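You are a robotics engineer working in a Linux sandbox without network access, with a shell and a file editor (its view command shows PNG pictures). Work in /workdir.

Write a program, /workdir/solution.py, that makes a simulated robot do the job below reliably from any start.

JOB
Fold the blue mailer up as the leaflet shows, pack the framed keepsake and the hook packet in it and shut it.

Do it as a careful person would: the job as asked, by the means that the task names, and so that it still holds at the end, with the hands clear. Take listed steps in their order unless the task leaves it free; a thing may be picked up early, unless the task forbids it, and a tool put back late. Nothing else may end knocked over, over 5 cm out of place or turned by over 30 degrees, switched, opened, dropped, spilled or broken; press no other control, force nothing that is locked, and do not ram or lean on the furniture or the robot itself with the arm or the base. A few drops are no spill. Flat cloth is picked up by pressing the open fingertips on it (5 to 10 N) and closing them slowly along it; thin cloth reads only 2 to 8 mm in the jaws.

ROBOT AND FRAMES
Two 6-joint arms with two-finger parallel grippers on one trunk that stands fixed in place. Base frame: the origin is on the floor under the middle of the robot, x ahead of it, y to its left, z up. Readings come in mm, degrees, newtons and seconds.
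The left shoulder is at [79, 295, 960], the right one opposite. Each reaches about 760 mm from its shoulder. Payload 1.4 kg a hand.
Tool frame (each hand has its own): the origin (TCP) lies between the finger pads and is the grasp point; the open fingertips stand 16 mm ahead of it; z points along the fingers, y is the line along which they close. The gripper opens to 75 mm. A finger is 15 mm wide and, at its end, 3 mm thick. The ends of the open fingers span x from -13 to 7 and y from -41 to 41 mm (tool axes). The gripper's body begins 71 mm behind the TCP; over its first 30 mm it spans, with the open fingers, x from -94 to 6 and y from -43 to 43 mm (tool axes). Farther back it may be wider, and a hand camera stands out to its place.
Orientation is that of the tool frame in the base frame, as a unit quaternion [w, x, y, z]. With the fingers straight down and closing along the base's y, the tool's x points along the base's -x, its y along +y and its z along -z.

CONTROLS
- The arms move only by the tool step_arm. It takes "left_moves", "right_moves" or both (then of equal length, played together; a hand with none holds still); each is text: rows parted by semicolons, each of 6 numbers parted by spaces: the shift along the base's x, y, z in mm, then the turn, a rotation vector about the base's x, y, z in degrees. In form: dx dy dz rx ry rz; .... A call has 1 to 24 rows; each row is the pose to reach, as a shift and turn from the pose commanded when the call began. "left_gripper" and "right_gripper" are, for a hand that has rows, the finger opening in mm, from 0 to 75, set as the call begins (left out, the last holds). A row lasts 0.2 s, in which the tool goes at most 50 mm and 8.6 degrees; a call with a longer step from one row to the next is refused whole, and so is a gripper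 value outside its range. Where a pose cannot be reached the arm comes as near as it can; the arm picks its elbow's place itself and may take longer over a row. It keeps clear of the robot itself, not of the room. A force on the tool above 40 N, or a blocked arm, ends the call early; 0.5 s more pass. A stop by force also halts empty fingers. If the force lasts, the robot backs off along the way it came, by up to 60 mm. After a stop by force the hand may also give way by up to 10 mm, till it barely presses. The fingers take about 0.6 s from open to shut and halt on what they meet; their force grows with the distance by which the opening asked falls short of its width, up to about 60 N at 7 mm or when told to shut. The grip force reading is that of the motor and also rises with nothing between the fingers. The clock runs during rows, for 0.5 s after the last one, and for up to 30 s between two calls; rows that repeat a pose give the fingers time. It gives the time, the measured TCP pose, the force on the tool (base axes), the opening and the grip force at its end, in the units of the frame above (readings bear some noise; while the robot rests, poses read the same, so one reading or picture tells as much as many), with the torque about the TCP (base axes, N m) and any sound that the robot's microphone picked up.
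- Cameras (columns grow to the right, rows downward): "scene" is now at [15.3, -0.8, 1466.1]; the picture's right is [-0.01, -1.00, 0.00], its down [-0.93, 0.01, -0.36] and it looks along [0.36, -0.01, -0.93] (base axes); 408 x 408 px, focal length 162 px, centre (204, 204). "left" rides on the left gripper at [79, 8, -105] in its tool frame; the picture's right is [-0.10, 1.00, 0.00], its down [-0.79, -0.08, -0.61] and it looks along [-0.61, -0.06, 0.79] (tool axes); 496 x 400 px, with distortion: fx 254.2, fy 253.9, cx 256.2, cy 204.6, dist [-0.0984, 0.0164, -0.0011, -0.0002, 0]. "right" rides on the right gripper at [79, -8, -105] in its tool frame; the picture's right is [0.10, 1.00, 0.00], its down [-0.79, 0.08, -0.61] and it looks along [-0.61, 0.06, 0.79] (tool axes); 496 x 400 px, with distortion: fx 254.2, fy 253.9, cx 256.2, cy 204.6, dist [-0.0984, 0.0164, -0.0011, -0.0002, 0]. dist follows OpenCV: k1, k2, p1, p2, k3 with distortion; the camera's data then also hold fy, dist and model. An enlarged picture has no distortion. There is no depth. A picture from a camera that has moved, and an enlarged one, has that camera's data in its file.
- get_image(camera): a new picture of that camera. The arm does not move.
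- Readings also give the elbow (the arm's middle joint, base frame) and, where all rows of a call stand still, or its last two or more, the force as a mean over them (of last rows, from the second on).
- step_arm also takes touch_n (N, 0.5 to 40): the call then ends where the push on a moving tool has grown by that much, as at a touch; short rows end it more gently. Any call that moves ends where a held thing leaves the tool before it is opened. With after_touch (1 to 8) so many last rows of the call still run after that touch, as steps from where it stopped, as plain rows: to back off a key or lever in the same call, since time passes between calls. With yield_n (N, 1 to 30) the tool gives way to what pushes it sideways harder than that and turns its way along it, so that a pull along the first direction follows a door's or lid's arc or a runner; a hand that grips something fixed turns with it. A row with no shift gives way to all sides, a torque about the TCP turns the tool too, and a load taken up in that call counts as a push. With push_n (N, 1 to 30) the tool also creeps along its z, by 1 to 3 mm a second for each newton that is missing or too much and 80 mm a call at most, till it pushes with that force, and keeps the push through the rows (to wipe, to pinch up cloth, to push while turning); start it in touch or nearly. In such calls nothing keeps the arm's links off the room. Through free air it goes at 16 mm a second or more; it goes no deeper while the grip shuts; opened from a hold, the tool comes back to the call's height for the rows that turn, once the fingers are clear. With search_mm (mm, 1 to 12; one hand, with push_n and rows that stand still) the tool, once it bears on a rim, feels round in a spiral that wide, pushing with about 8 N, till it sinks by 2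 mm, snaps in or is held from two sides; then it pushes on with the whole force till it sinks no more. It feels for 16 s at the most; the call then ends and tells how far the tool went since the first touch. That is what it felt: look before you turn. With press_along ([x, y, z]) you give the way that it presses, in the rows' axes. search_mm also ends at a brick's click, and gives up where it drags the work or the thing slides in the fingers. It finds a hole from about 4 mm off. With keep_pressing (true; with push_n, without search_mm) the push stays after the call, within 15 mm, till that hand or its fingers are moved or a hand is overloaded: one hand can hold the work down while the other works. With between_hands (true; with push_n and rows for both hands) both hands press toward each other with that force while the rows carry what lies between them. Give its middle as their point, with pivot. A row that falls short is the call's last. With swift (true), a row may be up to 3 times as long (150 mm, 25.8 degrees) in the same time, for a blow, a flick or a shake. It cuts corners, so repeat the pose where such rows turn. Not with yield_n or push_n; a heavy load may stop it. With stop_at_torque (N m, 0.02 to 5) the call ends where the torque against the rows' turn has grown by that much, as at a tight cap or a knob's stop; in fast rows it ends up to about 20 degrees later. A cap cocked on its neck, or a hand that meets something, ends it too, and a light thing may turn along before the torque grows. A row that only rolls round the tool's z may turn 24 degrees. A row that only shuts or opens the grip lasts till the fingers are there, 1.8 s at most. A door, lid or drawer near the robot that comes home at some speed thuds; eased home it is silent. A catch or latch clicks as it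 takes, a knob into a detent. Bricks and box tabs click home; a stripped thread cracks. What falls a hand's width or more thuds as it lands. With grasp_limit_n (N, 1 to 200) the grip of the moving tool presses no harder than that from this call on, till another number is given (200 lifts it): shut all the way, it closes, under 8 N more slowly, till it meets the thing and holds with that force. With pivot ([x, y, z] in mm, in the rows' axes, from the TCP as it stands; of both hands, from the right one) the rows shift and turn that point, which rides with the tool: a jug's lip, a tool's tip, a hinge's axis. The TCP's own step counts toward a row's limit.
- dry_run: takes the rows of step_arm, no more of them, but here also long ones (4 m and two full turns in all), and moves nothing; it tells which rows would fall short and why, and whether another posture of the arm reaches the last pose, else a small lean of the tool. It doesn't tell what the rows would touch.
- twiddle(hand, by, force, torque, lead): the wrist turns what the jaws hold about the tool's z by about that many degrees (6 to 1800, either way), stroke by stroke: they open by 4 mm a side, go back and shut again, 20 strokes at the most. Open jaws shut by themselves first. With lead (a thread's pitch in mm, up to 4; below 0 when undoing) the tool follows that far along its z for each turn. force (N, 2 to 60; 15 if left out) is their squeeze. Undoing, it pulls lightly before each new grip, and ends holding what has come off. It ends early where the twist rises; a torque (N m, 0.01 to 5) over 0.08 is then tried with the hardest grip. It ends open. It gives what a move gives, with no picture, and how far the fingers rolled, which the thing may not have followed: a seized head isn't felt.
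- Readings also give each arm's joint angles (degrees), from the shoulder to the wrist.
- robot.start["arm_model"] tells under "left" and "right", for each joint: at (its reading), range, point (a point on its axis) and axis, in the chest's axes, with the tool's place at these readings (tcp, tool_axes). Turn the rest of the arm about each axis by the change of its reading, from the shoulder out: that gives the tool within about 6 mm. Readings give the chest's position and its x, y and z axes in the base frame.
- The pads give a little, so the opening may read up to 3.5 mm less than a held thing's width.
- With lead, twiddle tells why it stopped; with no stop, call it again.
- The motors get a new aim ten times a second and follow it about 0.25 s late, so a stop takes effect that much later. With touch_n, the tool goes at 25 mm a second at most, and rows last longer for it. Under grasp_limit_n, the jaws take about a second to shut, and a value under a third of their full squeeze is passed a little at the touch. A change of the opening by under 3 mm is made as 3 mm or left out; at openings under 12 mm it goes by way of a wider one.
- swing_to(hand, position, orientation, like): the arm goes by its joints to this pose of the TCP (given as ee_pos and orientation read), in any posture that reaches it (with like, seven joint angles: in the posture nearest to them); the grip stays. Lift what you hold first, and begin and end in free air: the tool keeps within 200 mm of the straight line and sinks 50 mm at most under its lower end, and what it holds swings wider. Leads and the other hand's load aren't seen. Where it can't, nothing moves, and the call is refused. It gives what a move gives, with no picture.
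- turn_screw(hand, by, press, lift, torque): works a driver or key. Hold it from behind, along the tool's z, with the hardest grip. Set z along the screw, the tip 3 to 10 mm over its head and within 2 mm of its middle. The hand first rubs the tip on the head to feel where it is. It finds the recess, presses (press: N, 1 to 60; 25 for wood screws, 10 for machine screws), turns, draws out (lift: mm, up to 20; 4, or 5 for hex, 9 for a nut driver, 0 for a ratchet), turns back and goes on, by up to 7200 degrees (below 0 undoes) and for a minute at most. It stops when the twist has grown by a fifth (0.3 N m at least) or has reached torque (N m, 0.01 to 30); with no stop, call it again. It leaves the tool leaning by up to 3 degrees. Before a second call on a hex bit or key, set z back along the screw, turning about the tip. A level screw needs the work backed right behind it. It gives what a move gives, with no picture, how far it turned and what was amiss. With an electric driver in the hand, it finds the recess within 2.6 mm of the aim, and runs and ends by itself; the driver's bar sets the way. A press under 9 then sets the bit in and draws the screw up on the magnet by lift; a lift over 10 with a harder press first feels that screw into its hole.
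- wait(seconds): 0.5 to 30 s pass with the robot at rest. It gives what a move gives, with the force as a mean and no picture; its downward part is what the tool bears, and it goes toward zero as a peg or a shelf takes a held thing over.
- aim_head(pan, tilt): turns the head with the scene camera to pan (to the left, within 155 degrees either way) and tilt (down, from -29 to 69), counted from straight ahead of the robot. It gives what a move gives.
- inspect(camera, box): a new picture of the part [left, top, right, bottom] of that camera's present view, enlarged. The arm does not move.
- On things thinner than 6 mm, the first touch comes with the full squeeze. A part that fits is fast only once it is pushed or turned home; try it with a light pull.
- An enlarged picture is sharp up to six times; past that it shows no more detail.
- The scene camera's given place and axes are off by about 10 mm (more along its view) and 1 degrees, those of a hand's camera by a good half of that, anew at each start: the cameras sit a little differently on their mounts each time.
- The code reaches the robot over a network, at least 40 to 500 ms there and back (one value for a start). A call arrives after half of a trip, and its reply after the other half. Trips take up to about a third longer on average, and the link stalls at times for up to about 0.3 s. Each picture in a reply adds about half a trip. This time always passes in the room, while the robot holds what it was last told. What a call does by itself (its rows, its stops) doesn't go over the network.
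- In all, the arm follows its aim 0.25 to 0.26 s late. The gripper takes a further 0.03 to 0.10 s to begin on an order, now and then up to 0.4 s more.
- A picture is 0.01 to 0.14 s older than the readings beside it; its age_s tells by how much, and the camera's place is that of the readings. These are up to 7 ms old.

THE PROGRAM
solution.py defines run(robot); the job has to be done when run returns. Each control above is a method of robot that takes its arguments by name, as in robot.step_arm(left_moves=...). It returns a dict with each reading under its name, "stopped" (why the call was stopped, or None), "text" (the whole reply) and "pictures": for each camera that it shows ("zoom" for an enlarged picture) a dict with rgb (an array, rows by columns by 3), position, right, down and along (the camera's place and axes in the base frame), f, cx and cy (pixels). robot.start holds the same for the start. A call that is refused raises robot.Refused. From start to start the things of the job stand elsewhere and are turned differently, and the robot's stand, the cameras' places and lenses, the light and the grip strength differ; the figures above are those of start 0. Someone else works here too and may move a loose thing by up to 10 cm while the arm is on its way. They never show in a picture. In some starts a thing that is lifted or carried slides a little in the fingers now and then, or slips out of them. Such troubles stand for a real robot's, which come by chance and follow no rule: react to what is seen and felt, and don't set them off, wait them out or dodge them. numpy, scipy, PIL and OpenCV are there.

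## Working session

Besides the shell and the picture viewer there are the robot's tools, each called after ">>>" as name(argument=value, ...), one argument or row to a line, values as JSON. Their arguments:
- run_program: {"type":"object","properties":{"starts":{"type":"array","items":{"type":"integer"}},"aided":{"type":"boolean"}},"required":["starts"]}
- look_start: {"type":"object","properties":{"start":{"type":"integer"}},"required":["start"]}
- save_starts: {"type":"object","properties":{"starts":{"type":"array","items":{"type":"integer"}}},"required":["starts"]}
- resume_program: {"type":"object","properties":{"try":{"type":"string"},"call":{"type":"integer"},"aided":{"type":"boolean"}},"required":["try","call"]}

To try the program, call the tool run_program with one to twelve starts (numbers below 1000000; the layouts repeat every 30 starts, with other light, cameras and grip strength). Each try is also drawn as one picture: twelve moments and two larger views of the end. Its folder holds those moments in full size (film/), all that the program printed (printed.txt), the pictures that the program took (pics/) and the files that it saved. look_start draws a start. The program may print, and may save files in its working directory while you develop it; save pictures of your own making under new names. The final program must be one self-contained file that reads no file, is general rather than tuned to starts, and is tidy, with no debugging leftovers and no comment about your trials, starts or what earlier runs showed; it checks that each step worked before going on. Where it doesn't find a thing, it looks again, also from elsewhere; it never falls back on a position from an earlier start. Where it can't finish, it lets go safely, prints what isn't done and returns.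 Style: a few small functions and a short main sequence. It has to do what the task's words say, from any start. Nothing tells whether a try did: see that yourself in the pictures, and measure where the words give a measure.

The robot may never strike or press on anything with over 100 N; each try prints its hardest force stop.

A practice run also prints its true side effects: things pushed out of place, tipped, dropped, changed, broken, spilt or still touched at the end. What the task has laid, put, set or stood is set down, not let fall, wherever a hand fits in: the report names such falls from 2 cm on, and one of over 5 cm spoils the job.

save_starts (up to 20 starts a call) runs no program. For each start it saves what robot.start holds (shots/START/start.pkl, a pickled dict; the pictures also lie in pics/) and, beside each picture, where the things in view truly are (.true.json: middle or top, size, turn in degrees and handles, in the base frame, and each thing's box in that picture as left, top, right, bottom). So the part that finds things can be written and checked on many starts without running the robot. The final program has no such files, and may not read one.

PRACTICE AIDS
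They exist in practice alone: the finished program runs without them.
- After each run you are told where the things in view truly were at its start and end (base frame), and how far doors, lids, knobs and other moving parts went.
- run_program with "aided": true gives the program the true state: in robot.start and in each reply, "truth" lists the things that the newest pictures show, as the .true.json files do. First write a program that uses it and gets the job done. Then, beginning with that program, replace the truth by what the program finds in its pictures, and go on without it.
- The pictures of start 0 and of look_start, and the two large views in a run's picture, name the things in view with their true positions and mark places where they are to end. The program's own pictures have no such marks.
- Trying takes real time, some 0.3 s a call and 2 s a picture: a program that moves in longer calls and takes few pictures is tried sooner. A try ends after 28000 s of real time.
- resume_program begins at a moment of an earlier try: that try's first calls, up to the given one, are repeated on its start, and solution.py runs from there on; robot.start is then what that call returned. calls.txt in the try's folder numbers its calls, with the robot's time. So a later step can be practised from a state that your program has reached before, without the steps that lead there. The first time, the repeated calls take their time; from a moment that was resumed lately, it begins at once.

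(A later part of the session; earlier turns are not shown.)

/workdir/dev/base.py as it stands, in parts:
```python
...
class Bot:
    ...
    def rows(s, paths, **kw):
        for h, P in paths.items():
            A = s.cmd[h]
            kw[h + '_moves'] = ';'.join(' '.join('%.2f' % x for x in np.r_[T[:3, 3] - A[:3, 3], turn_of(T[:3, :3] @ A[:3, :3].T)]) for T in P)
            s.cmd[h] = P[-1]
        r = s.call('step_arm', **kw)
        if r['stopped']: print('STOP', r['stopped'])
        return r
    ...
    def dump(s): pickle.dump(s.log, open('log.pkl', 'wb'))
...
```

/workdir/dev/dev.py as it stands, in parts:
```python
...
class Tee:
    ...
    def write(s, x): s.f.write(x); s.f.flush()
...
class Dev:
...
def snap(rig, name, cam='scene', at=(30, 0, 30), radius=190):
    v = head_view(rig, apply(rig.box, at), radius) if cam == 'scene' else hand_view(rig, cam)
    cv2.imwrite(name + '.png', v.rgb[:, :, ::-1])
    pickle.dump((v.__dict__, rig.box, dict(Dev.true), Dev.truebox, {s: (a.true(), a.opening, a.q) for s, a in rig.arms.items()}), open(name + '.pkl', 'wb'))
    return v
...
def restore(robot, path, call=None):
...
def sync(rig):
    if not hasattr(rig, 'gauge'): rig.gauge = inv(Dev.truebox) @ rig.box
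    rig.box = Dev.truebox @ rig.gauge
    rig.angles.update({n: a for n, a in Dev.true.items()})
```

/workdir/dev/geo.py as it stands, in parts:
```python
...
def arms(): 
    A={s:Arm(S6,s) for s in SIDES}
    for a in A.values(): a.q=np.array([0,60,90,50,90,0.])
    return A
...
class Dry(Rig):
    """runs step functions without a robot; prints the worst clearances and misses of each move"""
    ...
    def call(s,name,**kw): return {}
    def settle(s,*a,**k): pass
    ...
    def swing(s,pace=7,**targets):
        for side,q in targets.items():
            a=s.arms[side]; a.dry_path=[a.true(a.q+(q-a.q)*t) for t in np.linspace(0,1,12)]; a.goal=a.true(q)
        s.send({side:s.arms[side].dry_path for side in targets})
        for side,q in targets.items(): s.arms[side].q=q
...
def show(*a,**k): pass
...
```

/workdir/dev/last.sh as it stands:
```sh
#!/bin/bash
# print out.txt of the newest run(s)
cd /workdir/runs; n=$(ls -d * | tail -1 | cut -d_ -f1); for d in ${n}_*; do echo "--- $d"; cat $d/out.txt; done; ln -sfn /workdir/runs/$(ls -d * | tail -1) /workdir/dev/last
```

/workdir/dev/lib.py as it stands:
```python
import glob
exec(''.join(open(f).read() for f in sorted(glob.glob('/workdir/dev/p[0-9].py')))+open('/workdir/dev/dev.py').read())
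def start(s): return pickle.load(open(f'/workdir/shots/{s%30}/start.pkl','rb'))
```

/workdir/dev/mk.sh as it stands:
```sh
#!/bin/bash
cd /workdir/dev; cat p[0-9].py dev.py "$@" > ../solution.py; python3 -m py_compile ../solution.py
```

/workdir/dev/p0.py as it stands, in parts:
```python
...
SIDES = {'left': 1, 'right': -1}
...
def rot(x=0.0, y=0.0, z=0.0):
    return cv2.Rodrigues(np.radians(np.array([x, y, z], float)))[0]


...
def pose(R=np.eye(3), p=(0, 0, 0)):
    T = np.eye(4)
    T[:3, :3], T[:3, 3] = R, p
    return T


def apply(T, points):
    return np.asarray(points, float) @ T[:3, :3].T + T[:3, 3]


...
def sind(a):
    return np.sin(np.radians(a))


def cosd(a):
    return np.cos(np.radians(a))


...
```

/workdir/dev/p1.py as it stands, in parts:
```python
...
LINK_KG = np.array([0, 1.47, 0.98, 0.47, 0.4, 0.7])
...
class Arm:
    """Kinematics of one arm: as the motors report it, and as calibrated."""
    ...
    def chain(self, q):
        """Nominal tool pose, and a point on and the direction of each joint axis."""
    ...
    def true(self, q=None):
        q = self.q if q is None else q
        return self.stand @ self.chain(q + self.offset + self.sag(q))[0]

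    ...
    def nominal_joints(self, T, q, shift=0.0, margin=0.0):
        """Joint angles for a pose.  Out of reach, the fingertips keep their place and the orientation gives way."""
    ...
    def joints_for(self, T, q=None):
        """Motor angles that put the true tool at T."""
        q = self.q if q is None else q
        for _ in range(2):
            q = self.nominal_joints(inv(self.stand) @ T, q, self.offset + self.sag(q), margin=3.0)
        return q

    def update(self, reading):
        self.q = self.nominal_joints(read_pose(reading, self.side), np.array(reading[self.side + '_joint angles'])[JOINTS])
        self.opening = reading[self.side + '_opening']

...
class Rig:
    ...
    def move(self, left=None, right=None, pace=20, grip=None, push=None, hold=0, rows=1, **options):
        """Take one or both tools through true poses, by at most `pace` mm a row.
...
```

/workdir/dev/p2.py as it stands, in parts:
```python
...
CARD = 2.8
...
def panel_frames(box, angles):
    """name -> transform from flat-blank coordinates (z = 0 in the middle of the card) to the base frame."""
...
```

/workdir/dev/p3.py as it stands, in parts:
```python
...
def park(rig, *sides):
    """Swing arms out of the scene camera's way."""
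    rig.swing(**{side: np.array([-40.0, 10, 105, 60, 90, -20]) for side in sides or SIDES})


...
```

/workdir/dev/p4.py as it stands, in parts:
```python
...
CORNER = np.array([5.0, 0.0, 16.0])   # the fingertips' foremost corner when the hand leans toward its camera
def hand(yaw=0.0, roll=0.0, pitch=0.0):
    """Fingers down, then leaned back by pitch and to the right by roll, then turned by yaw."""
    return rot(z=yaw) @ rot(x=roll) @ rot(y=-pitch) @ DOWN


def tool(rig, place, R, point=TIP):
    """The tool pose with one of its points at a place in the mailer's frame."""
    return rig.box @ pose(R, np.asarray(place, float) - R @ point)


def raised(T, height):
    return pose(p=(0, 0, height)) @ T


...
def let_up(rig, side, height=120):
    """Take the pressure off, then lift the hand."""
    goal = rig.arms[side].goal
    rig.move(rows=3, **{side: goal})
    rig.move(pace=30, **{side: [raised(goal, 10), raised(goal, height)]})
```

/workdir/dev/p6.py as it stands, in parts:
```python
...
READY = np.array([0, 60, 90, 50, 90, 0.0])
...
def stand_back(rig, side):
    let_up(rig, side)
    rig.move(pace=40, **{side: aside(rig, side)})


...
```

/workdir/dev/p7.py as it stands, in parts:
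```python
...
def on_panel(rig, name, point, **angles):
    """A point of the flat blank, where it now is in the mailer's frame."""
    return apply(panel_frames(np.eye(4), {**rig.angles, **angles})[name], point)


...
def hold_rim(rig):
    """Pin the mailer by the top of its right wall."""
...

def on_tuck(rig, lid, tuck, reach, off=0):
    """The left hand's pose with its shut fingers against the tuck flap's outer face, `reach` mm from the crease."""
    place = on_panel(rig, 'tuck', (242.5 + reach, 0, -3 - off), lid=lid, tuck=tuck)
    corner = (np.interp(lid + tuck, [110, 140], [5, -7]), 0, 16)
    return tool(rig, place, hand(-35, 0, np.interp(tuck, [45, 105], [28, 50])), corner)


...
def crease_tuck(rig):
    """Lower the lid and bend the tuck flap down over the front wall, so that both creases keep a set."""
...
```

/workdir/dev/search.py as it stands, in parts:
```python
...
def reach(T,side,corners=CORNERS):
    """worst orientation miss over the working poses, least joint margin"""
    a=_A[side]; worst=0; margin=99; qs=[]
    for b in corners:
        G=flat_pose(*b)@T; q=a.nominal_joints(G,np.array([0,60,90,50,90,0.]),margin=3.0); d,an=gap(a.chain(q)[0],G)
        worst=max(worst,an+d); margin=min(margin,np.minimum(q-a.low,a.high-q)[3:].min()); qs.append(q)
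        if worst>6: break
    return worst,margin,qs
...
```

View /tmp/m.png

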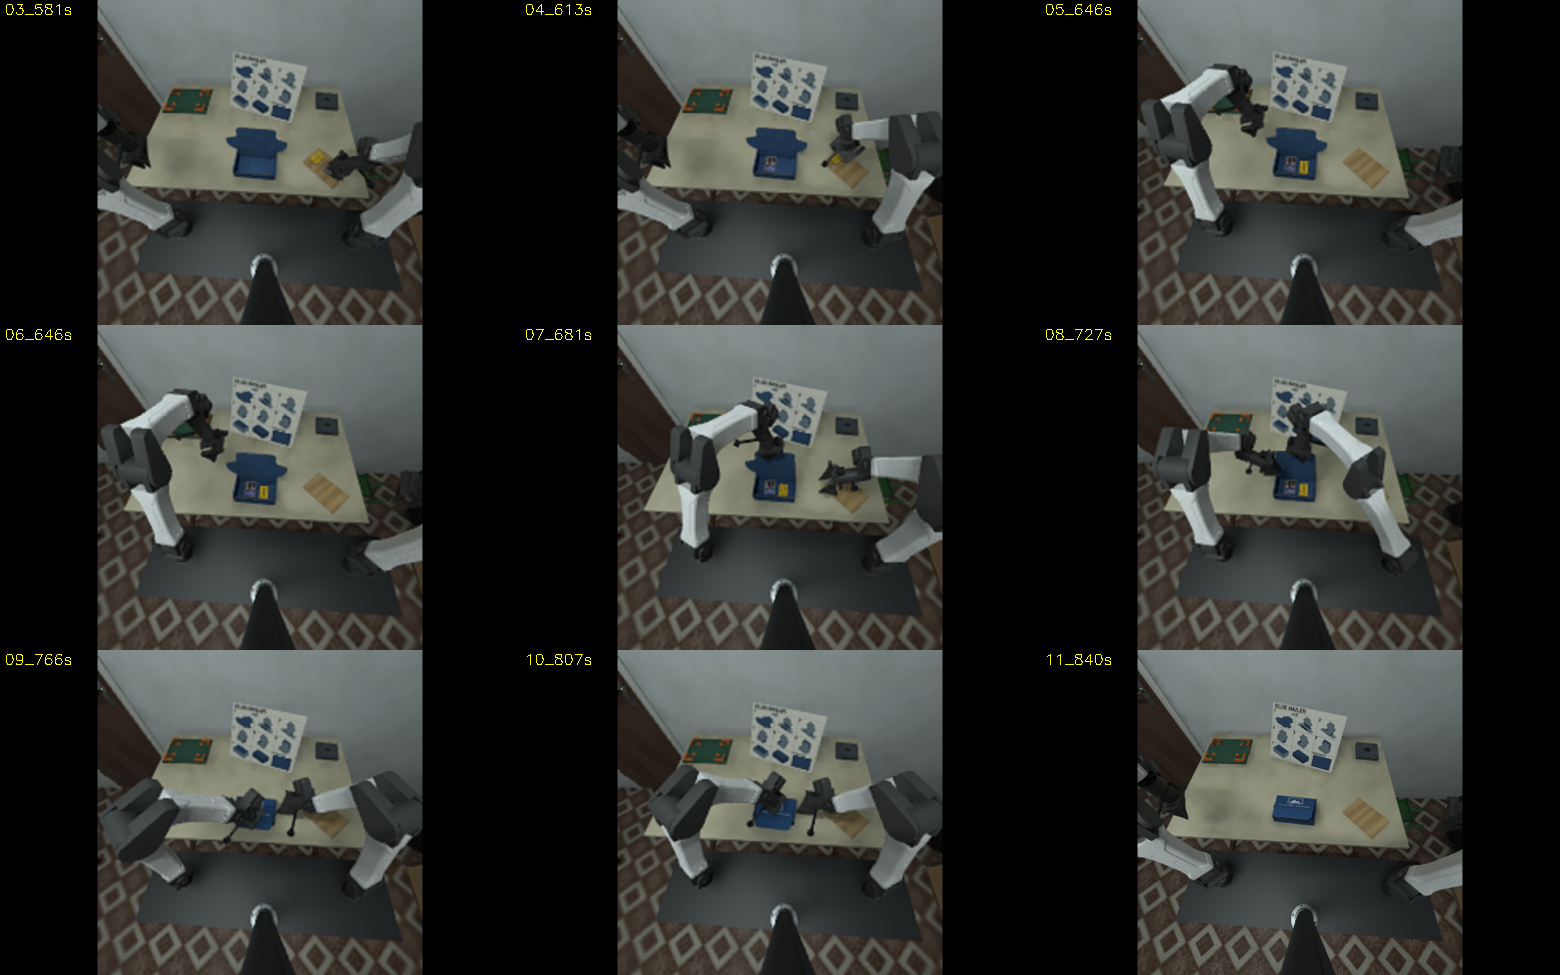

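```bash
cat > /tmp/s4.py <<'E'
exec(open('/workdir/dev/search.py').read())
BUILT={'front':90,'back':90,**{f'{s} {n}':90 for s in SIDES for n in ('front ear','back ear','outer','rim','inner')},'left wing':85,'right wing':85}
def TP(L,T,al,flip,r0,v0):
    F=panel_frames(np.eye(4),{**BUILT,'lid':L,'tuck':T})['tuck']
    z=-np.array([cosd(al),sind(al),0]); y=np.array([0,0,flip]); R=np.array([np.cross(y,z),y,z]).T
    return F@pose(R,np.array([242.5+r0,v0,0]))
C=((390,0,0),(420,120,0),(390,120,0),(420,0,0))
for side in ('left','right'):
  s=SIDES[side]
  for al in (-20,0,15,30,45,60,75):
    for flip in (1,-1):
      out=[]
      for L,T in ((0,0),(0,35),(0,70),(-10,100),(-10,115),(-25,115),(20,115)):
        G=TP(L,T,al*s,flip,28,s*30)
        w,m,qs=reach(G,side,C); out.append('%3d/%3d'%(w,m))
      print(side,al,flip,' '.join(out))
E
python3 /tmp/s4.py
```

```text
left -20 1  14/  3  16/  3   7/  3   3/  3  13/  3   3/  3  42/  3
left -20 -1  17/  3   0/ 15   0/ 19   0/  3  11/  3   0/  4  46/  3
left 0 1   4/  3   7/  3   0/  7   7/  3  17/  3   6/  3  48/  3
left 0 -1   7/  3   0/ 46   0/ 36   3/  3  12/  3   3/  3  49/  6
left 15 1   0/  3   1/  3   0/ 14   7/  3  18/  3   7/  3  50/  3
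left 15 -1   3/  3   0/ 49   0/ 39   6/  3  15/  3   6/  3  47/  3
left 30 1   0/  4   0/  6   0/ 17   6/  3  16/  3   5/  3  43/  3
left 30 -1   0/ 16   0/ 44   0/ 33   6/  3  16/  3   7/  3  47/  3
left 45 1   0/  4   0/  8   0/ 19   3/  3  11/  3   2/  3  33/  3
left 45 -1   0/ 22   0/ 39   0/ 29   7/  3  16/  3   6/  3  61/  3
left 60 1   1/  3   0/  7   0/ 19   0/  3   6/  3   0/  4  21/  3
left 60 -1   0/ 26   0/ 30   0/ 23   4/  3  12/  3   3/  3  46/  3
left 75 1   6/  3   1/  3   0/  9   0/  9   2/  3   0/  9  10/  3
left 75 -1   0/ 12   0/ 13   0/ 13   1/  3   6/  3   0/  3  31/  3
right -20 1  17/  3  15/ 14   0/ 17   0/  4  11/  3   0/  7  46/  3
right -20 -1  14/  3  16/  3   7/  3   0/  4  13/  3   0/  5  42/  3
right 0 1   7/  3   1/ 13   0/ 30   0/  8  12/  3   0/ 10  49/  6
right 0 -1  20/  3   6/  3   2/  3   2/  3  17/  3   1/  3  48/  3
right 15 1  16/  5   0/ 47   0/ 44   0/  3  15/  3   0/  3  47/  3
right 15 -1  13/  3   9/  3   0/  8   3/  3  18/  3   3/  3  50/  3
right 30 1   6/ 14   0/ 56   0/ 38   2/  3  16/  3   2/  3  47/  3
right 30 -1   9/  3   7/  3   0/ 13   3/  3  16/  3   2/  3  43/  3
right 45 1   0/ 30   0/ 54   0/ 30   4/  3  16/  3   3/  3  61/  3
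right 45 -1  10/  3   5/  3   0/ 15   2/  3  11/  3   0/  3  32/  3
right 60 1   0/ 33   0/ 45   0/ 23   3/  3  12/  3   2/  3  46/  3
right 60 -1  12/  3   5/  3   0/ 15   0/  4   6/  3   0/  7  21/  3
right 75 1   0/ 19   0/ 27   0/ 17   1/  3   6/  3   0/  3  31/  3
right 75 -1   6/  3   8/  3   0/ 13   0/ 11   0/  3   0/ 14  10/  3
```

```bash
cd /workdir/dev; python3 - <<'E'
s=open('p7.py').read()
s=s[:s.index('def on_tuck(')]+'''def crease_tuck(rig, peak=118):
    """Pinch the tuck flap and bend it over until its crease keeps a set."""
    def at(lid, tuck, out=0):
        along = np.array([cosd(50), sind(50), 0])
        R = np.array([np.cross((0, 0, 1), along), (0, 0, -1), -along]).T
        return panel_frames(rig.box, {**rig.angles, 'lid': lid, 'tuck': tuck})['tuck'] @ pose(R, (272, 15, 0) + out * along)

    def load(lid, tuck):
        return {'left': np.r_[rig.box[:3, 0] * (tuck - lid) / 45, -rig.box[:3, 1] * 3.5 * tuck]}

    lid, tuck = rig.angles.get('lid', 0), rig.angles.get('tuck', 0)
    rig.move(grip={'left': 60}, grasp_limit_n=200)
    rig.swing(left=rig.arms['left'].joints_for(pose(p=rig.box[:3, 1] * 80) @ at(lid, tuck, 70), READY))
    rig.move(left=[at(lid, tuck, 60), at(lid, tuck)])
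    rig.settle('left', within=2)
    rig.move(grip={'left': 0}, hold=3)
    for stage in ((0, 35), (-5, 70), (-14, 100), (-22, peak)):
        rig.move(left=at(*stage), push=load(*stage), pace=12)
    rig.call('wait', seconds=10); show(rig, 'held', 'left', 'right')
    rig.move(left=[at(-8, 92), at(8, 70)])
    rig.move(grip={'left': 45}, hold=2)
    rig.move(left=at(8, 70, 70))


def shut_lid(rig):
    """Straddle the tuck crease: one finger bends the flap in behind the front wall while the other lowers the lid."""
    def straddle(lid, tuck, near, far):
        tips = (on_panel(rig, 'tuck', (242.5 + near, 15, -CARD / 2), lid=lid, tuck=tuck),
                on_panel(rig, 'lid', (242.5 - far, 15, -CARD / 2), lid=lid))
        across = tips[1] - tips[0]
        return np.linalg.norm(across), np.degrees(np.arctan2(across[2], across[0])), tips[1]

    def at(opening, lean, tip):
        return tool(rig, tip, rot(y=-lean) @ hand(-90, 0, 15), CORNER + (0, opening / 2, 0))

    def go(opening, lean, tip, **options):
        rig.move(left=at(opening, lean, tip), grip={'left': opening}, **options)

    lid, tuck = rig.angles['lid'], rig.angles['tuck']
    opening, lean, tip = straddle(lid, tuck, 38, 14)
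    over = at(opening + 16, lean, tip + (10, 0, 0))
    rig.move(left=raised(rig.arms['left'].goal, 50), grip={'left': opening + 16})
    rig.move(left=[raised(over, 45), raised(over, 10)])
    for stage in ((25, 82, 38, 20), (38, 98, 38, 28), (46, 114, 38, 38), (54, 118, 37, 40), (62, 116, 34, 42), (69, 113, 29, 42)):
        go(*straddle(*stage), pace=8, rows=3, push={'left': rig.box[:3, :3] @ (stage[1] / 45 - 0.5, 0, -2)})
    for lid, opening, lean in ((73, 52, 12), (76, 66, 0)):
        go(opening, lean, on_panel(rig, 'lid', (208, 15, -CARD / 2), lid=lid), pace=8, rows=3, push={'left': (0, 0, -3)})
    for lid, force in ((83, 5), (90, 8), (92, 12)):
        go(66, 0, on_panel(rig, 'lid', (212, 15, -CARD / 2), lid=lid), pace=6, rows=3, push={'left': (0, 0, -force)})
    rig.call('wait', seconds=15); show(rig, 'pressed', 'left')
    let_up(rig, 'left', 80)
'''
open('p7.py','w').write(s)
E
cat > /tmp/t6.py <<'E'
exec(open('/workdir/dev/geo.py').read())
BUILT={'front':90,'back':90,**{f'{s} {n}':90 for s in SIDES for n in ('front ear','back ear','outer','rim','inner')},'left wing':85,'right wing':85}
for b in ((390,0,0),(420,120,0),(405,65,0)):
  rig=Dry(b,BUILT,limit=12); print(b); rig.ignore=('tuck','right rim','right inner','right outer','right front ear','right back ear')
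  hold_rim(rig); crease_tuck(rig); rig.angles.update(lid=5,tuck=66); rig.ignore=('lid','tuck','left wing','right wing'); shut_lid(rig)
print(hand(-90,0,15))
E
python3 /tmp/t6.py
```

```text
(390, 0, 0)
  hold_rim:2  r.tip-rw 12 
  crease_tuck:9  l.tip-L 12 
  crease_tuck:10  l.tip-L 3 
  crease_tuck:11  l.tip-L -12, l.finger-L 4, l.body-lw 8 
  crease_tuck:12 miss 0mm 7deg l.finger-L -26, l.tip-L -21, l.body-lw -15 [ 35  38 140 -85  74 -95]
  crease_tuck:13 miss 0mm 5deg l.finger-L -20, l.tip-L -18, l.body-lw -3 [ 42  22 151 -77  81 -82]
  shut_lid:17 miss 0mm 29deg  [ 29  51  38  85  56 -48]
  go:18 miss 0mm 24deg  [ 38  43  58  76  72 -50]
  go:20  l.body-T 5 
  go:21  l.body-T 2 
  go:24  l.tip-F 11 
  go:25  l.body-T 10 
  go:26  l.body-T 12 
(420, 120, 0)
  hold_rim:2  r.tip-rw 12 
  crease_tuck:9  l.tip-L 12 
  crease_tuck:10  l.tip-L 3 
  crease_tuck:11  l.tip-L -12, l.finger-L 4, l.body-lw 7 
  crease_tuck:12 miss 0mm 8deg l.finger-L -26, l.tip-L -21, l.body-lw -16 [ 12  35 145 -85  50 -98]
  crease_tuck:13 miss 0mm 6deg l.finger-L -20, l.tip-L -17, l.body-lw -7 [ 15  18 159 -78  55 -86]
  shut_lid:17 miss 0mm 32deg  [ 17  42  51  85  63 -63]
  go:18 miss 0mm 26deg  [ 23  35  72  75  72 -66]
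  go:20  l.body-T 5 
  go:21  l.body-T 2 
  go:24  l.tip-F 11 
  go:25  l.body-T 10 
  go:26  l.body-T 12 
(405, 65, 0)
  hold_rim:2  r.tip-rw 12 
  crease_tuck:9  l.tip-L 12 
  crease_tuck:10  l.tip-L 3 
  crease_tuck:11  l.tip-L -11, l.finger-L 4, l.body-lw 8 
  crease_tuck:12 miss 0mm 9deg l.finger-L -25, l.tip-L -21, l.body-lw -15 [ 23  35 144 -85  62 -97]
  crease_tuck:13 miss 0mm 7deg l.finger-L -19, l.tip-L -17, l.body-lw -6 [ 28  19 157 -79  68 -84]
  shut_lid:17 miss 0mm 30deg  [ 23  45  47  85  60 -57]
  go:18 miss 0mm 24deg  [ 31  37  68  74  72 -58]
  go:20  l.body-T 5 
  go:21  l.body-T 2 
  go:24  l.tip-F 11 
  go:25  l.body-T 10 
  go:26  l.body-T 12 
[[-0.   1.   0. ]
 [ 1.   0.  -0.3]
 [-0.3  0.  -1. ]]
```

```bash
cd /workdir/dev; python3 - <<'E'
s=open('p7.py').read()
s=s.replace("return np.linalg.norm(across), np.degrees(np.arctan2(across[2], across[0])), tips[1]",
"opening, lean = np.linalg.norm(across), max(-8, np.degrees(np.arctan2(across[2], across[0])))\n        return opening, lean, tips[0] + opening * np.array([cosd(lean), 0, sind(lean)])")
s=s.replace("over = at(opening + 16, lean, tip + (10, 0, 0))","over = at(opening + 12, lean, tip + (12, 0, 0))").replace("grip={'left': opening + 16})","grip={'left': opening + 12})")
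open('p7.py','w').write(s)
E
cat > e24.py <<'E'
def main(robot):
    rig=restore(robot,'032_start6',361); sync(rig); Dev.shown=dict(Dev.true)
    hold_rim(rig); Dev.trace=('left',); crease_tuck(rig); rig.call('wait',seconds=1); snap(rig,'s0',at=(30,0,90)); sync(rig); print('checkpoint',Dev.n, rig.angles['lid'], rig.angles['tuck'])
    shut_lid(rig); Dev.trace=(); stand_back(rig,'right'); park(rig); rig.call('wait',seconds=10); snap(rig,'s3'); show(rig)
E
./mk.sh e24.py; python3 /tmp/t6.py | head -12
```

```text
(390, 0, 0)
  hold_rim:2  r.tip-rw 12 
  crease_tuck:9  l.tip-L 12 
  crease_tuck:10  l.tip-L 3 
  crease_tuck:11  l.tip-L -12, l.finger-L 4, l.body-lw 8 
  crease_tuck:12 miss 0mm 7deg l.finger-L -26, l.tip-L -21, l.body-lw -15 [ 35  38 140 -85  74 -95]
  crease_tuck:13 miss 0mm 5deg l.finger-L -20, l.tip-L -18, l.body-lw -3 [ 42  22 151 -77  81 -82]
  shut_lid:17 miss 0mm 10deg  [ 35  49  36  85  73 -52]
  go:18 miss 0mm 4deg  [ 39  42  60  73  73 -49]
  go:20  l.body-T 5 
  go:21  l.body-T 2 
  go:24  l.tip-F 11 
```

>>> resume_program(
  try="032_start6",
  call=361,
  aided=true,
)

```text
start 6: the program ran to its end; ended at 861 s after 51 calls; force stops 1, the hardest at 73 N; side effects: none; picture: runs/034_start6/film.png
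truly, at the start (base frame, mm): blue mailer middle [372.0, 51.0, 741.0], turned -91.0 degrees; framed keepsake middle [372.0, -333.0, 754.0], turned 138.0 degrees; blue mailer inside top [376.0, 51.0, 743.0], turned -91.0 degrees; hook packet middle [447.0, -260.0, 754.0], turned 129.0 degrees; goods board middle [404.0, -302.0, 743.0], turned 134.0 degrees; blue mailer right inner wall middle [369.0, -150.0, 741.0], turned to 0.0 degrees (shut 90.0, open 0.0); blue mailer front wall middle [280.0, 52.0, 741.0], turned to 0.0 degrees (shut 90.0, open 0.0); blue mailer right wall top middle [370.0, -117.0, 741.0], turned to 0.0 degrees (shut 90.0, open 0.0); blue mailer left front ear middle [283.0, 179.0, 741.0], turned to -0.0 degrees (shut 90.0, open 0.0); blue mailer right outer wall middle [370.0, -83.0, 741.0], turned to 0.0 degrees (shut 90.0, open 0.0); blue mailer right front ear middle [280.0, -75.0, 741.0], turned to -0.0 degrees (shut 90.0, open 0.0); blue mailer left outer wall middle [373.0, 185.0, 741.0], turned to 0.0 degrees (shut 90.0, open 0.0); blue mailer right back ear middle [461.0, -78.0, 741.0], turned to 0.0 degrees (shut 90.0, open 0.0); blue mailer left wall top middle [374.0, 219.0, 741.0], turned to 0.0 degrees (shut 90.0, open 0.0); blue mailer back wall middle [464.0, 50.0, 741.0], turned to -0.0 degrees (shut 90.0, open 0.0); blue mailer left inner wall middle [374.0, 252.0, 741.0], turned to 0.0 degrees (shut 90.0, open 0.0)
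truly, at the end (base frame, mm): blue mailer middle [413.0, 373.0, 741.0], turned -36.0 degrees; framed keepsake middle [386.0, 398.0, 751.0], turned 151.0 degrees; blue mailer inside top [416.0, 376.0, 743.0], turned -36.0 degrees; hook packet middle [447.0, 335.0, 751.0], turned -125.0 degrees; blue mailer left lid wing middle [353.0, 452.0, 858.0], turned to 83.5 degrees (shut 90.0, open 0.0); blue mailer left wall top middle [332.0, 432.0, 803.0], turned to 81.5 degrees (shut 90.0, open 0.0); blue mailer left outer wall middle [330.0, 434.0, 772.0], turned to 89.6 degrees (shut 90.0, open 0.0); blue mailer tuck flap middle [420.0, 382.0, 921.0], turned to 74.3 degrees (shut 90.0, open 0.0); blue mailer lid middle [443.0, 414.0, 861.0], turned to 12.9 degrees (shut 90.0, open 0.0); blue mailer back wall middle [450.0, 423.0, 772.0], turned to 88.9 degrees (shut 90.0, open 0.0); blue mailer front wall middle [377.0, 323.0, 772.0], turned to 89.6 degrees (shut 90.0, open 0.0); blue mailer right lid wing middle [506.0, 340.0, 858.0], turned to 85.1 degrees (shut 90.0, open 0.0); goods board middle [404.0, -302.0, 743.0], turned 134.0 degrees; blue mailer right wall top middle [494.0, 314.0, 803.0], turned to 80.6 degrees (shut 90.0, open 0.0); blue mailer right inner wall middle [491.0, 316.0, 774.0], turned to 98.6 degrees (shut 90.0, open 0.0); blue mailer right outer wall middle [497.0, 312.0, 772.0], turned to 89.6 degrees (shut 90.0, open 0.0)
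truly, parts that move: blue mailer right inner wall turns from 90 (shut) to 0 (open) degrees: 0 at the start, 0 to 98.7 on the way, 98.6 at the end; blue mailer front wall turns from 90 (shut) to 0 (open) degrees: 0 at the start, 0 to 89.6 on the way, 89.6 at the end; blue mailer right wall top turns from 90 (shut) to 0 (open) degrees: 0 at the start, 0 to 80.6 on the way, 80.6 at the end; blue mailer left front ear turns from 90 (shut) to 0 (open) degrees: -0 at the start, -0 to -0 on the way, -0 at the end; blue mailer right outer wall turns from 90 (shut) to 0 (open) degrees: 0 at the start, 0 to 90.5 on the way, 89.6 at the end; blue mailer right front ear turns from 90 (shut) to 0 (open) degrees: -0 at the start, -0 to -0 on the way, -0 at the end; blue mailer left outer wall turns from 90 (shut) to 0 (open) degrees: 0 at the start, 0 to 89.6 on the way, 89.6 at the end; blue mailer right back ear turns from 90 (shut) to 0 (open) degrees: 0 at the start, 0 to 0 on the way, 0 at the end
```

```bash
cd /workdir/dev; ./last.sh
```

```text
--- 034_start6
#370 . |  | l [-150.5  423.2  166.3] e[ 1.6 -0.5 -2.8] F[5 2 0] o60
#372 . |  | l [ 60.3   2.4 195.6] e[-3.8  0.3 -6.8] F[2 0 1] o60
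#374 . |  | l [ 64.9   1.8 196.8] e[ 0.7 -0.3 -5.5] F[ 1  1 -1] o60
#375 . |  | l [ 65.    2.3 197. ] e[ 0.9  0.2 -5.4] F[ 3 -1 -2] o60
#376 . |  | l [ 64.8   2.  206.1] e[ 0.6 -0.1  3.8] F[7 0 0] o60
#377 . |  | l [ 63.2   2.7 204.8] e[-1.   0.6  2.4] F[-10   1   0] o2
#378 . | L=2 T=30 | l [ 45.3   3.5 200.9] e[-5.1  1.4  2.1] F[ 5 -1  2] o2 p[1 0 0]
#379 . | B=88 L=-4 T=69 | l [ 55.4   3.3 190.6] e[1.2 1.2 0.2] F[-1  4  4] o2 p[2 0 0]
#380 . | B=86 L=-10 T=97 | l [ 72.2   3.8 181.9] e[1.3 1.7 1.7] F[-7  4  5] o2 p[3 0 0]
#381 . | d(5 2 -2) tilt 3 z 6 B=85 L=-12 T=108 | l [ 86.7  -4.7 181.7] e[-0.2 -6.8 10.2] F[-7 -2  4] o2 p[3 0 0]
#382 held | d(8 3 -3) tilt 4 z 7  | l [ 85.9  -6.9 183.2] e[-0.9 -9.  11.6] F[-6 -1  3] o2 p[3 0 0] | r [ -18.9 -104.3   56.3] e[-6.9 -3.8 -7.7] F[ 0 -4 25] o0 p[  0   0 -22]
#383 . | d(4 5 -1) tilt 1 z 2 B=91 L=6 T=71 | l [ 27.3   3.8 187.6] e[1.7 1.7 2.1] F[4 1 0] o2
#384 . | d(4 5 -1) L=2 T=63 | l [ 27.7   3.6 187.4] e[2.1 1.5 1.9] F[1 1 3] o45
#385 . | d(4 5 -1)  | l [-14.8  53.4 204.4] e[ 3.6 -2.3  9.6] F[ 3 -3 -4] o45
checkpoint 387 1.5 63.1
#388 . |  | l [-23.8  48.3 260.6] e[-0.6 -1.9 15.7] F[-1 -1 -3] o60
#390 . |  | l [ 50.   11.9 213.6] e[-1.6  2.7  5.2] F[-5  2 -1] o60
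#391 . | L=16 T=91 | l [  7.7   9.9 164.8] e[12.4  0.7  6.4] F[ 9 -1  4] o47 p[ 1  0 -2]
#392 . | L=28 T=104 | l [ -7.5  10.8 144.9] e[11.4  1.6 11.3] F[ 5 -3  4] o47 p[ 2  0 -2]
#393 . | L=31 T=120 lw=86 | l [ -6.7  10.  130.6] e[13.1  0.8 14.7] F[ 4 -2  3] o44 p[ 2  0 -2]
#394 . | L=32 T=131 | l [ -4.2   8.7 121.7] e[20.  -0.5 17.9] F[ 4 -2  3] o41 p[ 2  0 -2]
#395 . | L=38 T=135 rw=88 | l [ -6.4   8.2 110.4] e[22.3 -1.  17.6] F[1 1 6] o41 p[ 2  0 -2]
#396 . | lw=87 | l [ -6.8   7.7 107. ] e[25.8 -1.5 22.9] F[1 2 8] o42 p[ 2  0 -2]
#397 . | d(-2 0 1) L=28 T=117 lw=84 rw=86 | l [ -3.7   7.9 109.8] e[43.1 -1.3 26.1] F[-2  4  6] o53 p[ 0  0 -3]
#398 . | d(-2 0 1) L=25 T=95 | l [ -6.5   7.4 112.3] e[48.8 -1.8 27.5] F[-3  3  9] o65 p[ 0  0 -3]
#399 . | d(-2 0 1) L=27 T=101 | l [ -5.5   6.4 104.2] e[55.7 -2.8 29.2] F[ 3  3 13] o65 p[ 0  0 -5]
#400 . | d(-2 0 1) L=30 T=110 | l [-3.   5.8 93.1] e[58.9 -3.4 29. ] F[ 2  3 14] o65 p[ 0  0 -8]
#401 . | d(-2 0 1) L=33 T=117 lw=86 | l [-1.1  5.4 84.7] e[60.8 -3.8 23.7] F[ 3  3 16] o65 p[  0   0 -12]
#402 pressed | d(-2 0 1) rw=87 | l [-0.7  5.3 84. ] e[61.1 -3.9 23. ] F[ 3  2 15] o65 p[  0   0 -12]
#403 . | d(-2 1 1)  | l [-0.7  5.2 85.9] e[61.1 -4.  24.9] F[2 3 4] o65
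#404 . | d(-63 7 30) tilt 15 z 27 L=14 T=129 lw=84 rw=85 | l [-40.8   7.1 140.8] e[21.  -2.1 -0.2] F[ 4  0 -6] o65
   STOP 405 stopped in row 2 (right hand): the force on the tool passed its limit at 73 N (the readings are from after the stop); the commanded pose is now the measured one
#412  | d(-13 300 58) F=90 B=89 L=13 T=74 lfe=90? lbe=90? lo=90 lr=82 li=98 lw=84 rfe=90? rbe=90? ro=90 rr=81 ri=99? rw=85
real 179 s
```

```bash
cd /workdir/dev; cat > /tmp/j1.py <<'E'
exec(open('/workdir/dev/lib.py').read())
run=sys.argv[1]; a,b=int(sys.argv[2]),int(sys.argv[3]); side=sys.argv[4]
states,_=pickle.load(open(f'/workdir/runs/{run}/states.pkl','rb'))
log={l[0]:l for l in pickle.load(open(f'/workdir/runs/{run}/log.pkl','rb'))}
for n in range(a,b+1):
    st,arms,*_=pickle.loads(states[n]); A=Arm.__new__(Arm); A.__dict__.update(arms[side])
    qg=A.joints_for(A.goal); qc=A.nominal_joints(A.command,A.q)
    print(n,log[n][1][:5],'q',np.round(A.q).astype(int),'goal-q',qg-A.q,'cmd-q',qc-A.q,'head',A.heading.astype(int),'tr+',A.trail[1][:3],'tr-',A.trail[-1][:3])
E
python3 /tmp/j1.py 034_start6 369 391 left
```

```text
369 step_ q [-40  11 104  60  90 -20] goal-q [-0.3 -1.1  0.5 -0.3  0.1 -0. ] cmd-q [-0.4 -1.   0.3 -0.2 -0.3  0.3] head [-1 -1  1 -1 -1  1] tr+ [ 0.1  1.4 -0.2] tr- [ 0.1 -0.1  1.4]
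370 step_ q [-40  11 104  60  90 -20] goal-q [-0.4 -1.2  0.6 -0.4 -0.2 -0.1] cmd-q [-0.5 -1.1  0.4 -0.3  0.4  0.3] head [-1 -1  1 -1  1  1] tr+ [ 0.1  1.4 -0.2] tr- [ 0.1 -0.1  1.4]
371 step_ q [ -2  34  62  85  40 -89] goal-q [ 0.2  0.  -0.1  0.2 -1.  -0.8] cmd-q [ 0.4  1.4 -1.5  1.  -1.5 -1.2] head [ 1  1 -1  1 -1 -1] tr+ [ 0.1  1.4 -0.2] tr- [ 0.1 -0.1  1.4]
372 step_ q [ 16  34  74  58  40 -66] goal-q [-0.  -0.9  0.  -1.   0.2  0.4] cmd-q [ 0.1  0.5 -0.2 -0.9  0.8  0.8] head [ 1  1  1 -1  1  1] tr+ [ 0.1  1.4 -0.2] tr- [ 0.1 -0.1  1.4]
373 wait q [ 16  34  74  57  40 -66] goal-q [-0.  -0.8 -0.1 -0.3  0.2  0.1] cmd-q [ 0.1  0.6 -0.3 -0.2  0.8  0.5] head [ 1  1  1 -1  1  1] tr+ [ 0.1  1.4 -0.2] tr- [ 0.1 -0.1  1.4]
374 step_ q [ 16  34  74  57  40 -66] goal-q [ 0.  -0.9  0.2 -0.   0.1  0.3] cmd-q [ 0.1 -0.8 -1.2 -0.3  0.9  0.8] head [ 1 -1 -1 -1  1  1] tr+ [ 0.1  0.6 -0.4] tr- [ 0.1 -0.1  1.4]
375 step_ q [ 16  34  74  57  40 -66] goal-q [ 0.1 -0.9  0.3 -0.1  0.1  0.3] cmd-q [ 0.1 -1.7 -0.1 -0.4  0.9  1.1] head [ 1 -1  1 -1  1  1] tr+ [ 0.1  0.6 -0.4] tr- [0.1 0.8 1.2]
376 step_ q [ 16  33  74  56  41 -65] goal-q [-0.   0.6 -0.1  0.4 -0.2 -0.8] cmd-q [ 0.1 -1.1 -0.1 -0.   0.7  0.3] head [ 1 -1  1 -1  1  1] tr+ [ 0.1  0.6 -0.1] tr- [0.1 1.7 1.2]
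377 step_ q [ 16  33  74  57  40 -66] goal-q [ 0.1  0.3  0.  -0.4  0.1  0.4] cmd-q [ 0.2  0.9 -1.1  0.4 -0.4  0. ] head [ 1  1 -1  1 -1 -1] tr+ [ 0.1  0.6 -0.1] tr- [0.1 1.7 1.2]
378 step_ q [ 20   7 120   5  50 -67] goal-q [ 0.2  0.6  0.8 -2.8  0.5 -0.7] cmd-q [ 0.2 -1.1  0.5 -4.6  2.  -1.7] head [ 1 -1  1 -1  1 -1] tr+ [ 0.1  0.6 -0.1] tr- [0.1 1.7 1.2]
379 step_ q [ 23  10 145 -47  58 -76] goal-q [ 0.3  0.3  0.6 -1.4  0.3 -0.5] cmd-q [ 0.2  0.6  0.  -3.8  2.5 -2. ] head [ 1  1  1 -1  1 -1] tr+ [ 0.1  0.6 -0.1] tr- [0.1 1.7 1.2]
380 step_ q [ 23  31 148 -84  59 -85] goal-q [ 0.3  0.5  0.1 -0.5  0.2 -0.7] cmd-q [-0.2  0.7 -1.8 -3.   1.4 -2.6] head [-1  1 -1 -1 -1 -1] tr+ [ 0.1  0.6 -0.1] tr- [0.1 1.7 1.2]
381 step_ q [ 22  35 143 -86  57 -91] goal-q [-0.7  0.6  0.5  1.   0.  -1.9] cmd-q [-1.3  0.7 -1.5 -1.7  1.7 -4. ] head [-1  1 -1 -1 -1 -1] tr+ [ 0.1  0.6 -0.1] tr- [0.1 1.7 1.2]
382 wait q [ 22  35 143 -86  56 -92] goal-q [-0.7  0.5  0.7  1.   0.8 -1. ] cmd-q [-1.3  0.6 -1.3 -1.7  2.4 -3.1] head [-1  1 -1 -1 -1 -1] tr+ [ 0.1  0.6 -0.1] tr- [0.1 1.7 1.2]
383 step_ q [ 26  18 157 -77  61 -82] goal-q [ 0.8  0.2  0.2 -0.3  1.1  0.7] cmd-q [ 0.9 -1.5  0.2  0.5  2.   1.8] head [ 1 -1  1  1  1  1] tr+ [ 0.1  0.6 -0.1] tr- [0.1 1.7 1.2]
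384 step_ q [ 26  19 157 -78  63 -80] goal-q [ 0.2 -0.   0.2  0.4 -0.2 -0.5] cmd-q [ 0.4  0.5  0.1 -0.1  0.7  0.6] head [ 1  1  1 -1  1  1] tr+ [ 0.1  0.6 -0.1] tr- [0.1 1.7 1.2]
385 step_ q [ 17   5 169 -77  54 -83] goal-q [-0.5  1.   0.8 -0.1 -0.6 -0.1] cmd-q [-0.6 -0.7  0.7  0.7 -1.1 -0.4] head [-1 -1  1  1 -1 -1] tr+ [ 0.1  0.6 -0.1] tr- [0.1 1.7 1.2]
386 wait q [ 17   5 169 -76  54 -83] goal-q [-0.5  1.   0.8 -0.3 -0.4 -0.1] cmd-q [-0.6 -0.7  0.8  0.5 -0.8 -0.4] head [-1 -1  1  1 -1 -1] tr+ [ 0.1  0.6 -0.1] tr- [0.1 1.7 1.2]
387 inspe q [ 17   5 169 -76  54 -83] goal-q [-0.5  1.   0.8 -0.3 -0.4 -0.1] cmd-q [-0.6 -0.7  0.8  0.5 -0.8 -0.4] head [-1 -1  1  1 -1 -1] tr+ [ 0.1  0.6 -0.1] tr- [0.1 1.7 1.2]
388 step_ q [ 17 -17 165 -52  53 -83] goal-q [-0.4  1.4 -0.   1.8 -0.3 -0. ] cmd-q [-0.5 -0.3 -1.2  2.6 -0.7 -0.4] head [-1 -1 -1  1 -1 -1] tr+ [ 0.1  0.6 -0.1] tr- [0.1 1.7 1.2]
389 step_ q [ 27  41  43  85  72 -60] goal-q [ 0.1  5.3  0.1  0.2 -0.5 -1. ] cmd-q [-0.   1.6 -1.6  1.  -0.9  0.7] head [-1  1  1  1 -1 -1] tr+ [ 0.1  0.6 -0.1] tr- [0.1 1.7 1.2]
390 step_ q [ 27  45  43  85  72 -61] goal-q [ 0.1  1.  -0.5 -0.2 -0.3 -0.3] cmd-q [ 0.   1.5 -0.5  0.6 -0.8 -0.7] head [-1  1  1  1 -1 -1] tr+ [ 0.1  0.6 -0.1] tr- [0.1 1.7 1.2]
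391 step_ q [ 29  37  69  72  72 -59] goal-q [ 0.6  0.4  1.   1.3 -0.5 -0.2] cmd-q [ 0.6 -0.7  1.  -1.  -0.1  0.5] head [ 1 -1  1 -1 -1  1] tr+ [ 0.1  0.6 -0.1] tr- [0.1 1.7 1.2]
```

```bash
cd /workdir/dev; cat > /tmp/j2.py <<'E'
exec(open('/workdir/dev/lib.py').read())
import glob
def torque(A,q):
    T,p,axes=A.chain(q)
    centres=np.array([p[0],(p[1]+p[2])/2,(p[2]+p[3])/2,p[4],p[5],apply(T,(-40,0,-85))])
    lever=np.array([LINK_KG[j:]@(centres[j:]-p[j]) for j in range(6)])
    return (axes*np.cross(lever,(0,0,-9.81e-3))).sum(1)
D={'left':[],'right':[]}
for d in sorted(glob.glob('/workdir/runs/0*_start6')):
    if not os.path.exists(d+'/states.pkl'): continue
    states,_=pickle.load(open(d+'/states.pkl','rb')); log=pickle.load(open(d+'/log.pkl','rb'))
    for l in log:
        n=l[0]
        if l[1]!='step_arm' or n-1 not in states or l[3].get('stopped'): continue
        arms=pickle.loads(states[n])[1]; prev=pickle.loads(states[n-1])[1]
        for side in SIDES:
            if side+'_moves' not in l[2]: continue
            A=Arm.__new__(Arm); A.__dict__.update(arms[side])
            if np.abs(A.push).max()>0: continue
            qc=A.nominal_joints(A.command,A.q); dq=A.q-prev[side]['q']
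            D[side].append((A.q,qc-A.q,A.heading*((np.sign(dq)==A.heading)&(np.abs(dq)>1.5)),torque(A,A.q),A.true()[2,3]))
pickle.dump(D,open('/tmp/fr.pkl','wb'))
np.set_printoptions(precision=2)
for side in SIDES:
    q,r,h,tq,z=map(np.array,zip(*D[side])); print(side,len(q))
    for j in range(6):
        m=(h[:,j]!=0)&(z>800)
        for name,X in (('f',np.c_[h[:,j]]),('f,c',np.c_[h[:,j],np.ones(len(h))]),('f,g',np.c_[h[:,j],tq[:,j]]),('f,f|g|,g',np.c_[h[:,j],h[:,j]*np.abs(tq[:,j]),tq[:,j]]),('all',np.c_[h[:,j],h[:,j]*np.abs(tq[:,j]),tq[:,j],np.ones(len(h))])):
            f=least_squares(lambda x:X[m]@x-r[m,j],np.zeros(X.shape[1]),loss='cauchy',f_scale=0.15)
            print(' J',j+1,m.sum(),name,f.x,'med %.2f p80 %.2f'%tuple(np.percentile(np.abs(f.fun),(50,80))), 'tq %.1f..%.1f'%(tq[m,j].min(),tq[m,j].max()) if name=='f' else '')
E
python3 /tmp/j2.py
```

```text
left 212
 J 1 84 f [0.32] med 0.18 p80 0.51 tq 0.0..0.0
 J 1 84 f,c [0.32 0.01] med 0.18 p80 0.50 
 J 1 84 f,g [0.32 0.  ] med 0.18 p80 0.51 
 J 1 84 f,f|g|,g [0.32 0.   0.  ] med 0.18 p80 0.51 
 J 1 84 all [0.32 0.   0.   0.01] med 0.18 p80 0.50 
 J 2 100 f [1.02] med 0.29 p80 0.64 tq 2.3..12.1
 J 2 100 f,c [1.04 0.07] med 0.24 p80 0.60 
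 J 2 100 f,g [1.05 0.01] med 0.23 p80 0.60 
 J 2 100 f,f|g|,g [0.63 0.06 0.01] med 0.21 p80 0.57 
 J 2 100 all [ 0.57  0.07  0.03 -0.14] med 0.21 p80 0.58 
 J 3 98 f [0.79] med 0.33 p80 0.79 tq 3.3..6.1
 J 3 98 f,c [ 0.78 -0.04] med 0.30 p80 0.80 
 J 3 98 f,g [ 0.78 -0.01] med 0.30 p80 0.80 
 J 3 98 f,f|g|,g [ 0.49  0.06 -0.01] med 0.30 p80 0.79 
 J 3 98 all [ 0.21  0.11 -0.07  0.36] med 0.29 p80 0.79 
 J 4 104 f [1.] med 0.52 p80 1.52 tq -0.5..1.8
 J 4 104 f,c [1.03 0.07] med 0.57 p80 1.47 
 J 4 104 f,g [1.02 0.22] med 0.53 p80 1.30 
 J 4 104 f,f|g|,g [0.75 0.47 0.16] med 0.49 p80 1.53 
 J 4 104 all [ 0.63  0.69  0.57 -0.26] med 0.46 p80 1.59 
 J 5 75 f [1.] med 0.29 p80 1.02 tq -0.0..0.6
 J 5 75 f,c [ 1.08 -0.19] med 0.20 p80 0.90 
 J 5 75 f,g [ 0.98 -0.67] med 0.20 p80 0.97 
 J 5 75 f,f|g|,g [ 0.9   0.43 -0.58] med 0.21 p80 1.00 
 J 5 75 all [ 0.89  0.45 -0.62  0.01] med 0.21 p80 1.02 
 J 6 82 f [0.83] med 0.32 p80 0.71 tq -0.0..0.0
 J 6 82 f,c [0.83 0.05] med 0.29 p80 0.73 
 J 6 82 f,g [  0.85 -12.62] med 0.30 p80 0.73 
 J 6 82 f,f|g|,g [  0.82   5.82 -10.39] med 0.29 p80 0.71 
 J 6 82 all [  0.82   5.43 -11.58  -0.02] med 0.28 p80 0.71 
right 249
 J 1 94 f [0.27] med 0.12 p80 0.24 tq 0.0..0.0
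 J 1 94 f,c [0.28 0.05] med 0.11 p80 0.23 
 J 1 94 f,g [0.27 0.  ] med 0.12 p80 0.24 
 J 1 94 f,f|g|,g [0.27 0.   0.  ] med 0.12 p80 0.24 
 J 1 94 all [0.28 0.   0.   0.05] med 0.11 p80 0.23 
 J 2 100 f [0.99] med 0.26 p80 0.52 tq 2.5..13.2
 J 2 100 f,c [0.99 0.02] med 0.25 p80 0.51 
 J 2 100 f,g [0.99 0.  ] med 0.26 p80 0.49 
 J 2 100 f,f|g|,g [ 0.08  0.12 -0.01] med 0.19 p80 0.42 
 J 2 100 all [ 0.08  0.12 -0.01  0.02] med 0.19 p80 0.42 
 J 3 96 f [0.83] med 0.30 p80 0.68 tq 3.0..6.1
 J 3 96 f,c [ 0.84 -0.14] med 0.30 p80 0.61 
 J 3 96 f,g [ 0.84 -0.03] med 0.29 p80 0.59 
 J 3 96 f,f|g|,g [-0.16  0.19 -0.03] med 0.28 p80 0.53 
 J 3 96 all [-0.16  0.18  0.2  -1.2 ] med 0.29 p80 0.56 
 J 4 111 f [1.05] med 0.34 p80 0.70 tq -0.4..1.5
 J 4 111 f,c [ 1.08 -0.06] med 0.35 p80 0.73 
 J 4 111 f,g [ 1.06 -0.04] med 0.34 p80 0.73 
 J 4 111 f,f|g|,g [0.9  0.21 0.01] med 0.34 p80 0.69 
 J 4 111 all [ 0.85  0.51  0.43 -0.21] med 0.33 p80 0.74 
 J 5 90 f [0.96] med 0.29 p80 0.55 tq -0.3..0.6
 J 5 90 f,c [ 0.93 -0.18] med 0.22 p80 0.49 
 J 5 90 f,g [ 0.84 -0.7 ] med 0.19 p80 0.46 
 J 5 90 f,f|g|,g [ 0.78  0.5  -0.36] med 0.21 p80 0.46 
 J 5 90 all [ 0.8   0.43 -0.25 -0.05] med 0.20 p80 0.44 
 J 6 87 f [1.01] med 0.30 p80 0.47 tq -0.0..0.0
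 J 6 87 f,c [1.02 0.04] med 0.30 p80 0.46 
 J 6 87 f,g [ 0.98 -5.29] med 0.29 p80 0.47 
 J 6 87 f,f|g|,g [  1.15 -18.38  -1.44] med 0.25 p80 0.45 
 J 6 87 all [  1.28 -24.39   7.55   0.18] med 0.21 p80 0.47 
```

```bash
cd /workdir/dev; cat > /tmp/j3.py <<'E'
exec(open('/workdir/dev/lib.py').read())
import glob
np.set_printoptions(precision=2)
def torque(A,q):
    T,p,axes=A.chain(q)
    centres=np.array([p[0],(p[1]+p[2])/2,(p[2]+p[3])/2,p[4],p[5],apply(T,(-40,0,-85))])
    lever=np.array([LINK_KG[j:]@(centres[j:]-p[j]) for j in range(6)])
    return (axes*np.cross(lever,(0,0,-9.81e-3))).sum(1)
for d in ['009_start6','008_start10','008_start21']:
  try: log=pickle.load(open('/workdir/runs/'+d+'/log.pkl','rb'))
  except Exception as e: print(e); continue
  for side in SIDES:
    A=Arm(start(int(d.split('start')[1])),side); rows=[]
    for a,b,c in zip(log,log[1:],log[2:]):
        if b[1]=='step_arm' and side+'_moves' in b[2] and c[1]=='wait' and len(b)>4:
            q0,q1,q=a[4][side][0],b[4][side][0],c[4][side][0]; qc=A.nominal_joints(c[4][side][1],q)
            rows.append((q,q-q0,qc-q1,qc-q,torque(A,q)))
    if not rows: continue
    q,dq,r1,r,tq=map(np.array,zip(*rows)); print(d,side)
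    for j in (1,2,3):
        print(' J%d'%(j+1),' '.join('(%d %+d t%.1f %.2f>%.2f)'%(q[i,j],dq[i,j],tq[i,j],r1[i,j],r[i,j]) for i in np.argsort(np.sign(dq[:,j])*100+tq[:,j])))
E
python3 /tmp/j3.py
```

```text
009_start6 left
 J2 (11 -17 t6.0 -0.88>-0.88) (18 -1 t6.9 -1.46>-1.54) (20 -18 t7.4 -1.49>-1.20) (28 -14 t9.1 -1.79>-1.60) (43 -5 t11.3 -1.68>-1.57) (21 +10 t7.2 0.95>0.96) (38 +28 t10.8 1.16>1.05) (48 +29 t12.1 2.27>2.25) (56 +14 t12.5 1.56>1.77)
 J3 (117 -15 t4.1 -0.89>-0.88) (122 -7 t4.1 -0.76>-0.51) (49 -28 t5.4 -1.00>-1.47) (87 -17 t5.4 -0.96>-0.55) (62 -3 t5.5 -0.80>-0.83) (66 -56 t5.7 -2.35>-2.19) (132 +25 t4.4 0.87>0.93) (130 +43 t4.5 0.84>0.52) (107 +44 t5.0 0.80>0.93)
 J4 (23 -3 t0.5 -1.43>-1.37) (26 -41 t0.7 -2.38>-1.04) (35 -24 t0.7 -1.02>-1.03) (0 -36 t1.0 -2.63>-0.69) (50 +26 t-0.1 1.23>0.78) (40 +40 t0.1 1.95>0.35) (68 +7 t0.3 0.20>0.64) (67 +19 t0.4 0.77>0.62) (48 +8 t0.7 1.50>0.89)
009_start6 right
 J2 (11 -22 t6.0 -1.12>-1.00) (5 -51 t6.3 -1.21>-0.96) (33 -2 t9.9 -1.31>-1.26) (12 +7 t6.6 0.97>1.00) (35 +23 t10.5 1.69>1.70) (38 +28 t10.8 1.33>1.24) (39 +1 t10.8 1.75>1.59) (56 +17 t12.5 1.59>1.47) (54 +43 t12.6 1.57>1.30)
 J3 (78 -9 t5.3 -1.82>-1.70) (49 -28 t5.4 -1.42>-1.04) (87 -17 t5.4 -1.01>-0.74) (87 -41 t5.5 -1.77>-1.82) (45 -88 t5.7 -1.55>-1.00) (133 +41 t4.4 0.85>0.74) (129 +11 t4.7 0.24>-0.09) (91 +3 t5.3 0.21>0.17) (117 +68 t5.5 0.99>0.44)
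 J4 (23 -21 t0.5 -2.37>-0.89) (38 -29 t0.7 -1.30>-0.36) (35 -24 t0.7 -0.90>-1.00) (18 -20 t0.7 -0.85>0.04) (68 +14 t0.3 1.59>0.57) (54 +18 t0.4 1.96>1.25) (45 +6 t0.5 1.05>1.01) (66 +42 t0.6 1.34>0.58) (38 +19 t0.7 1.45>1.24)
```

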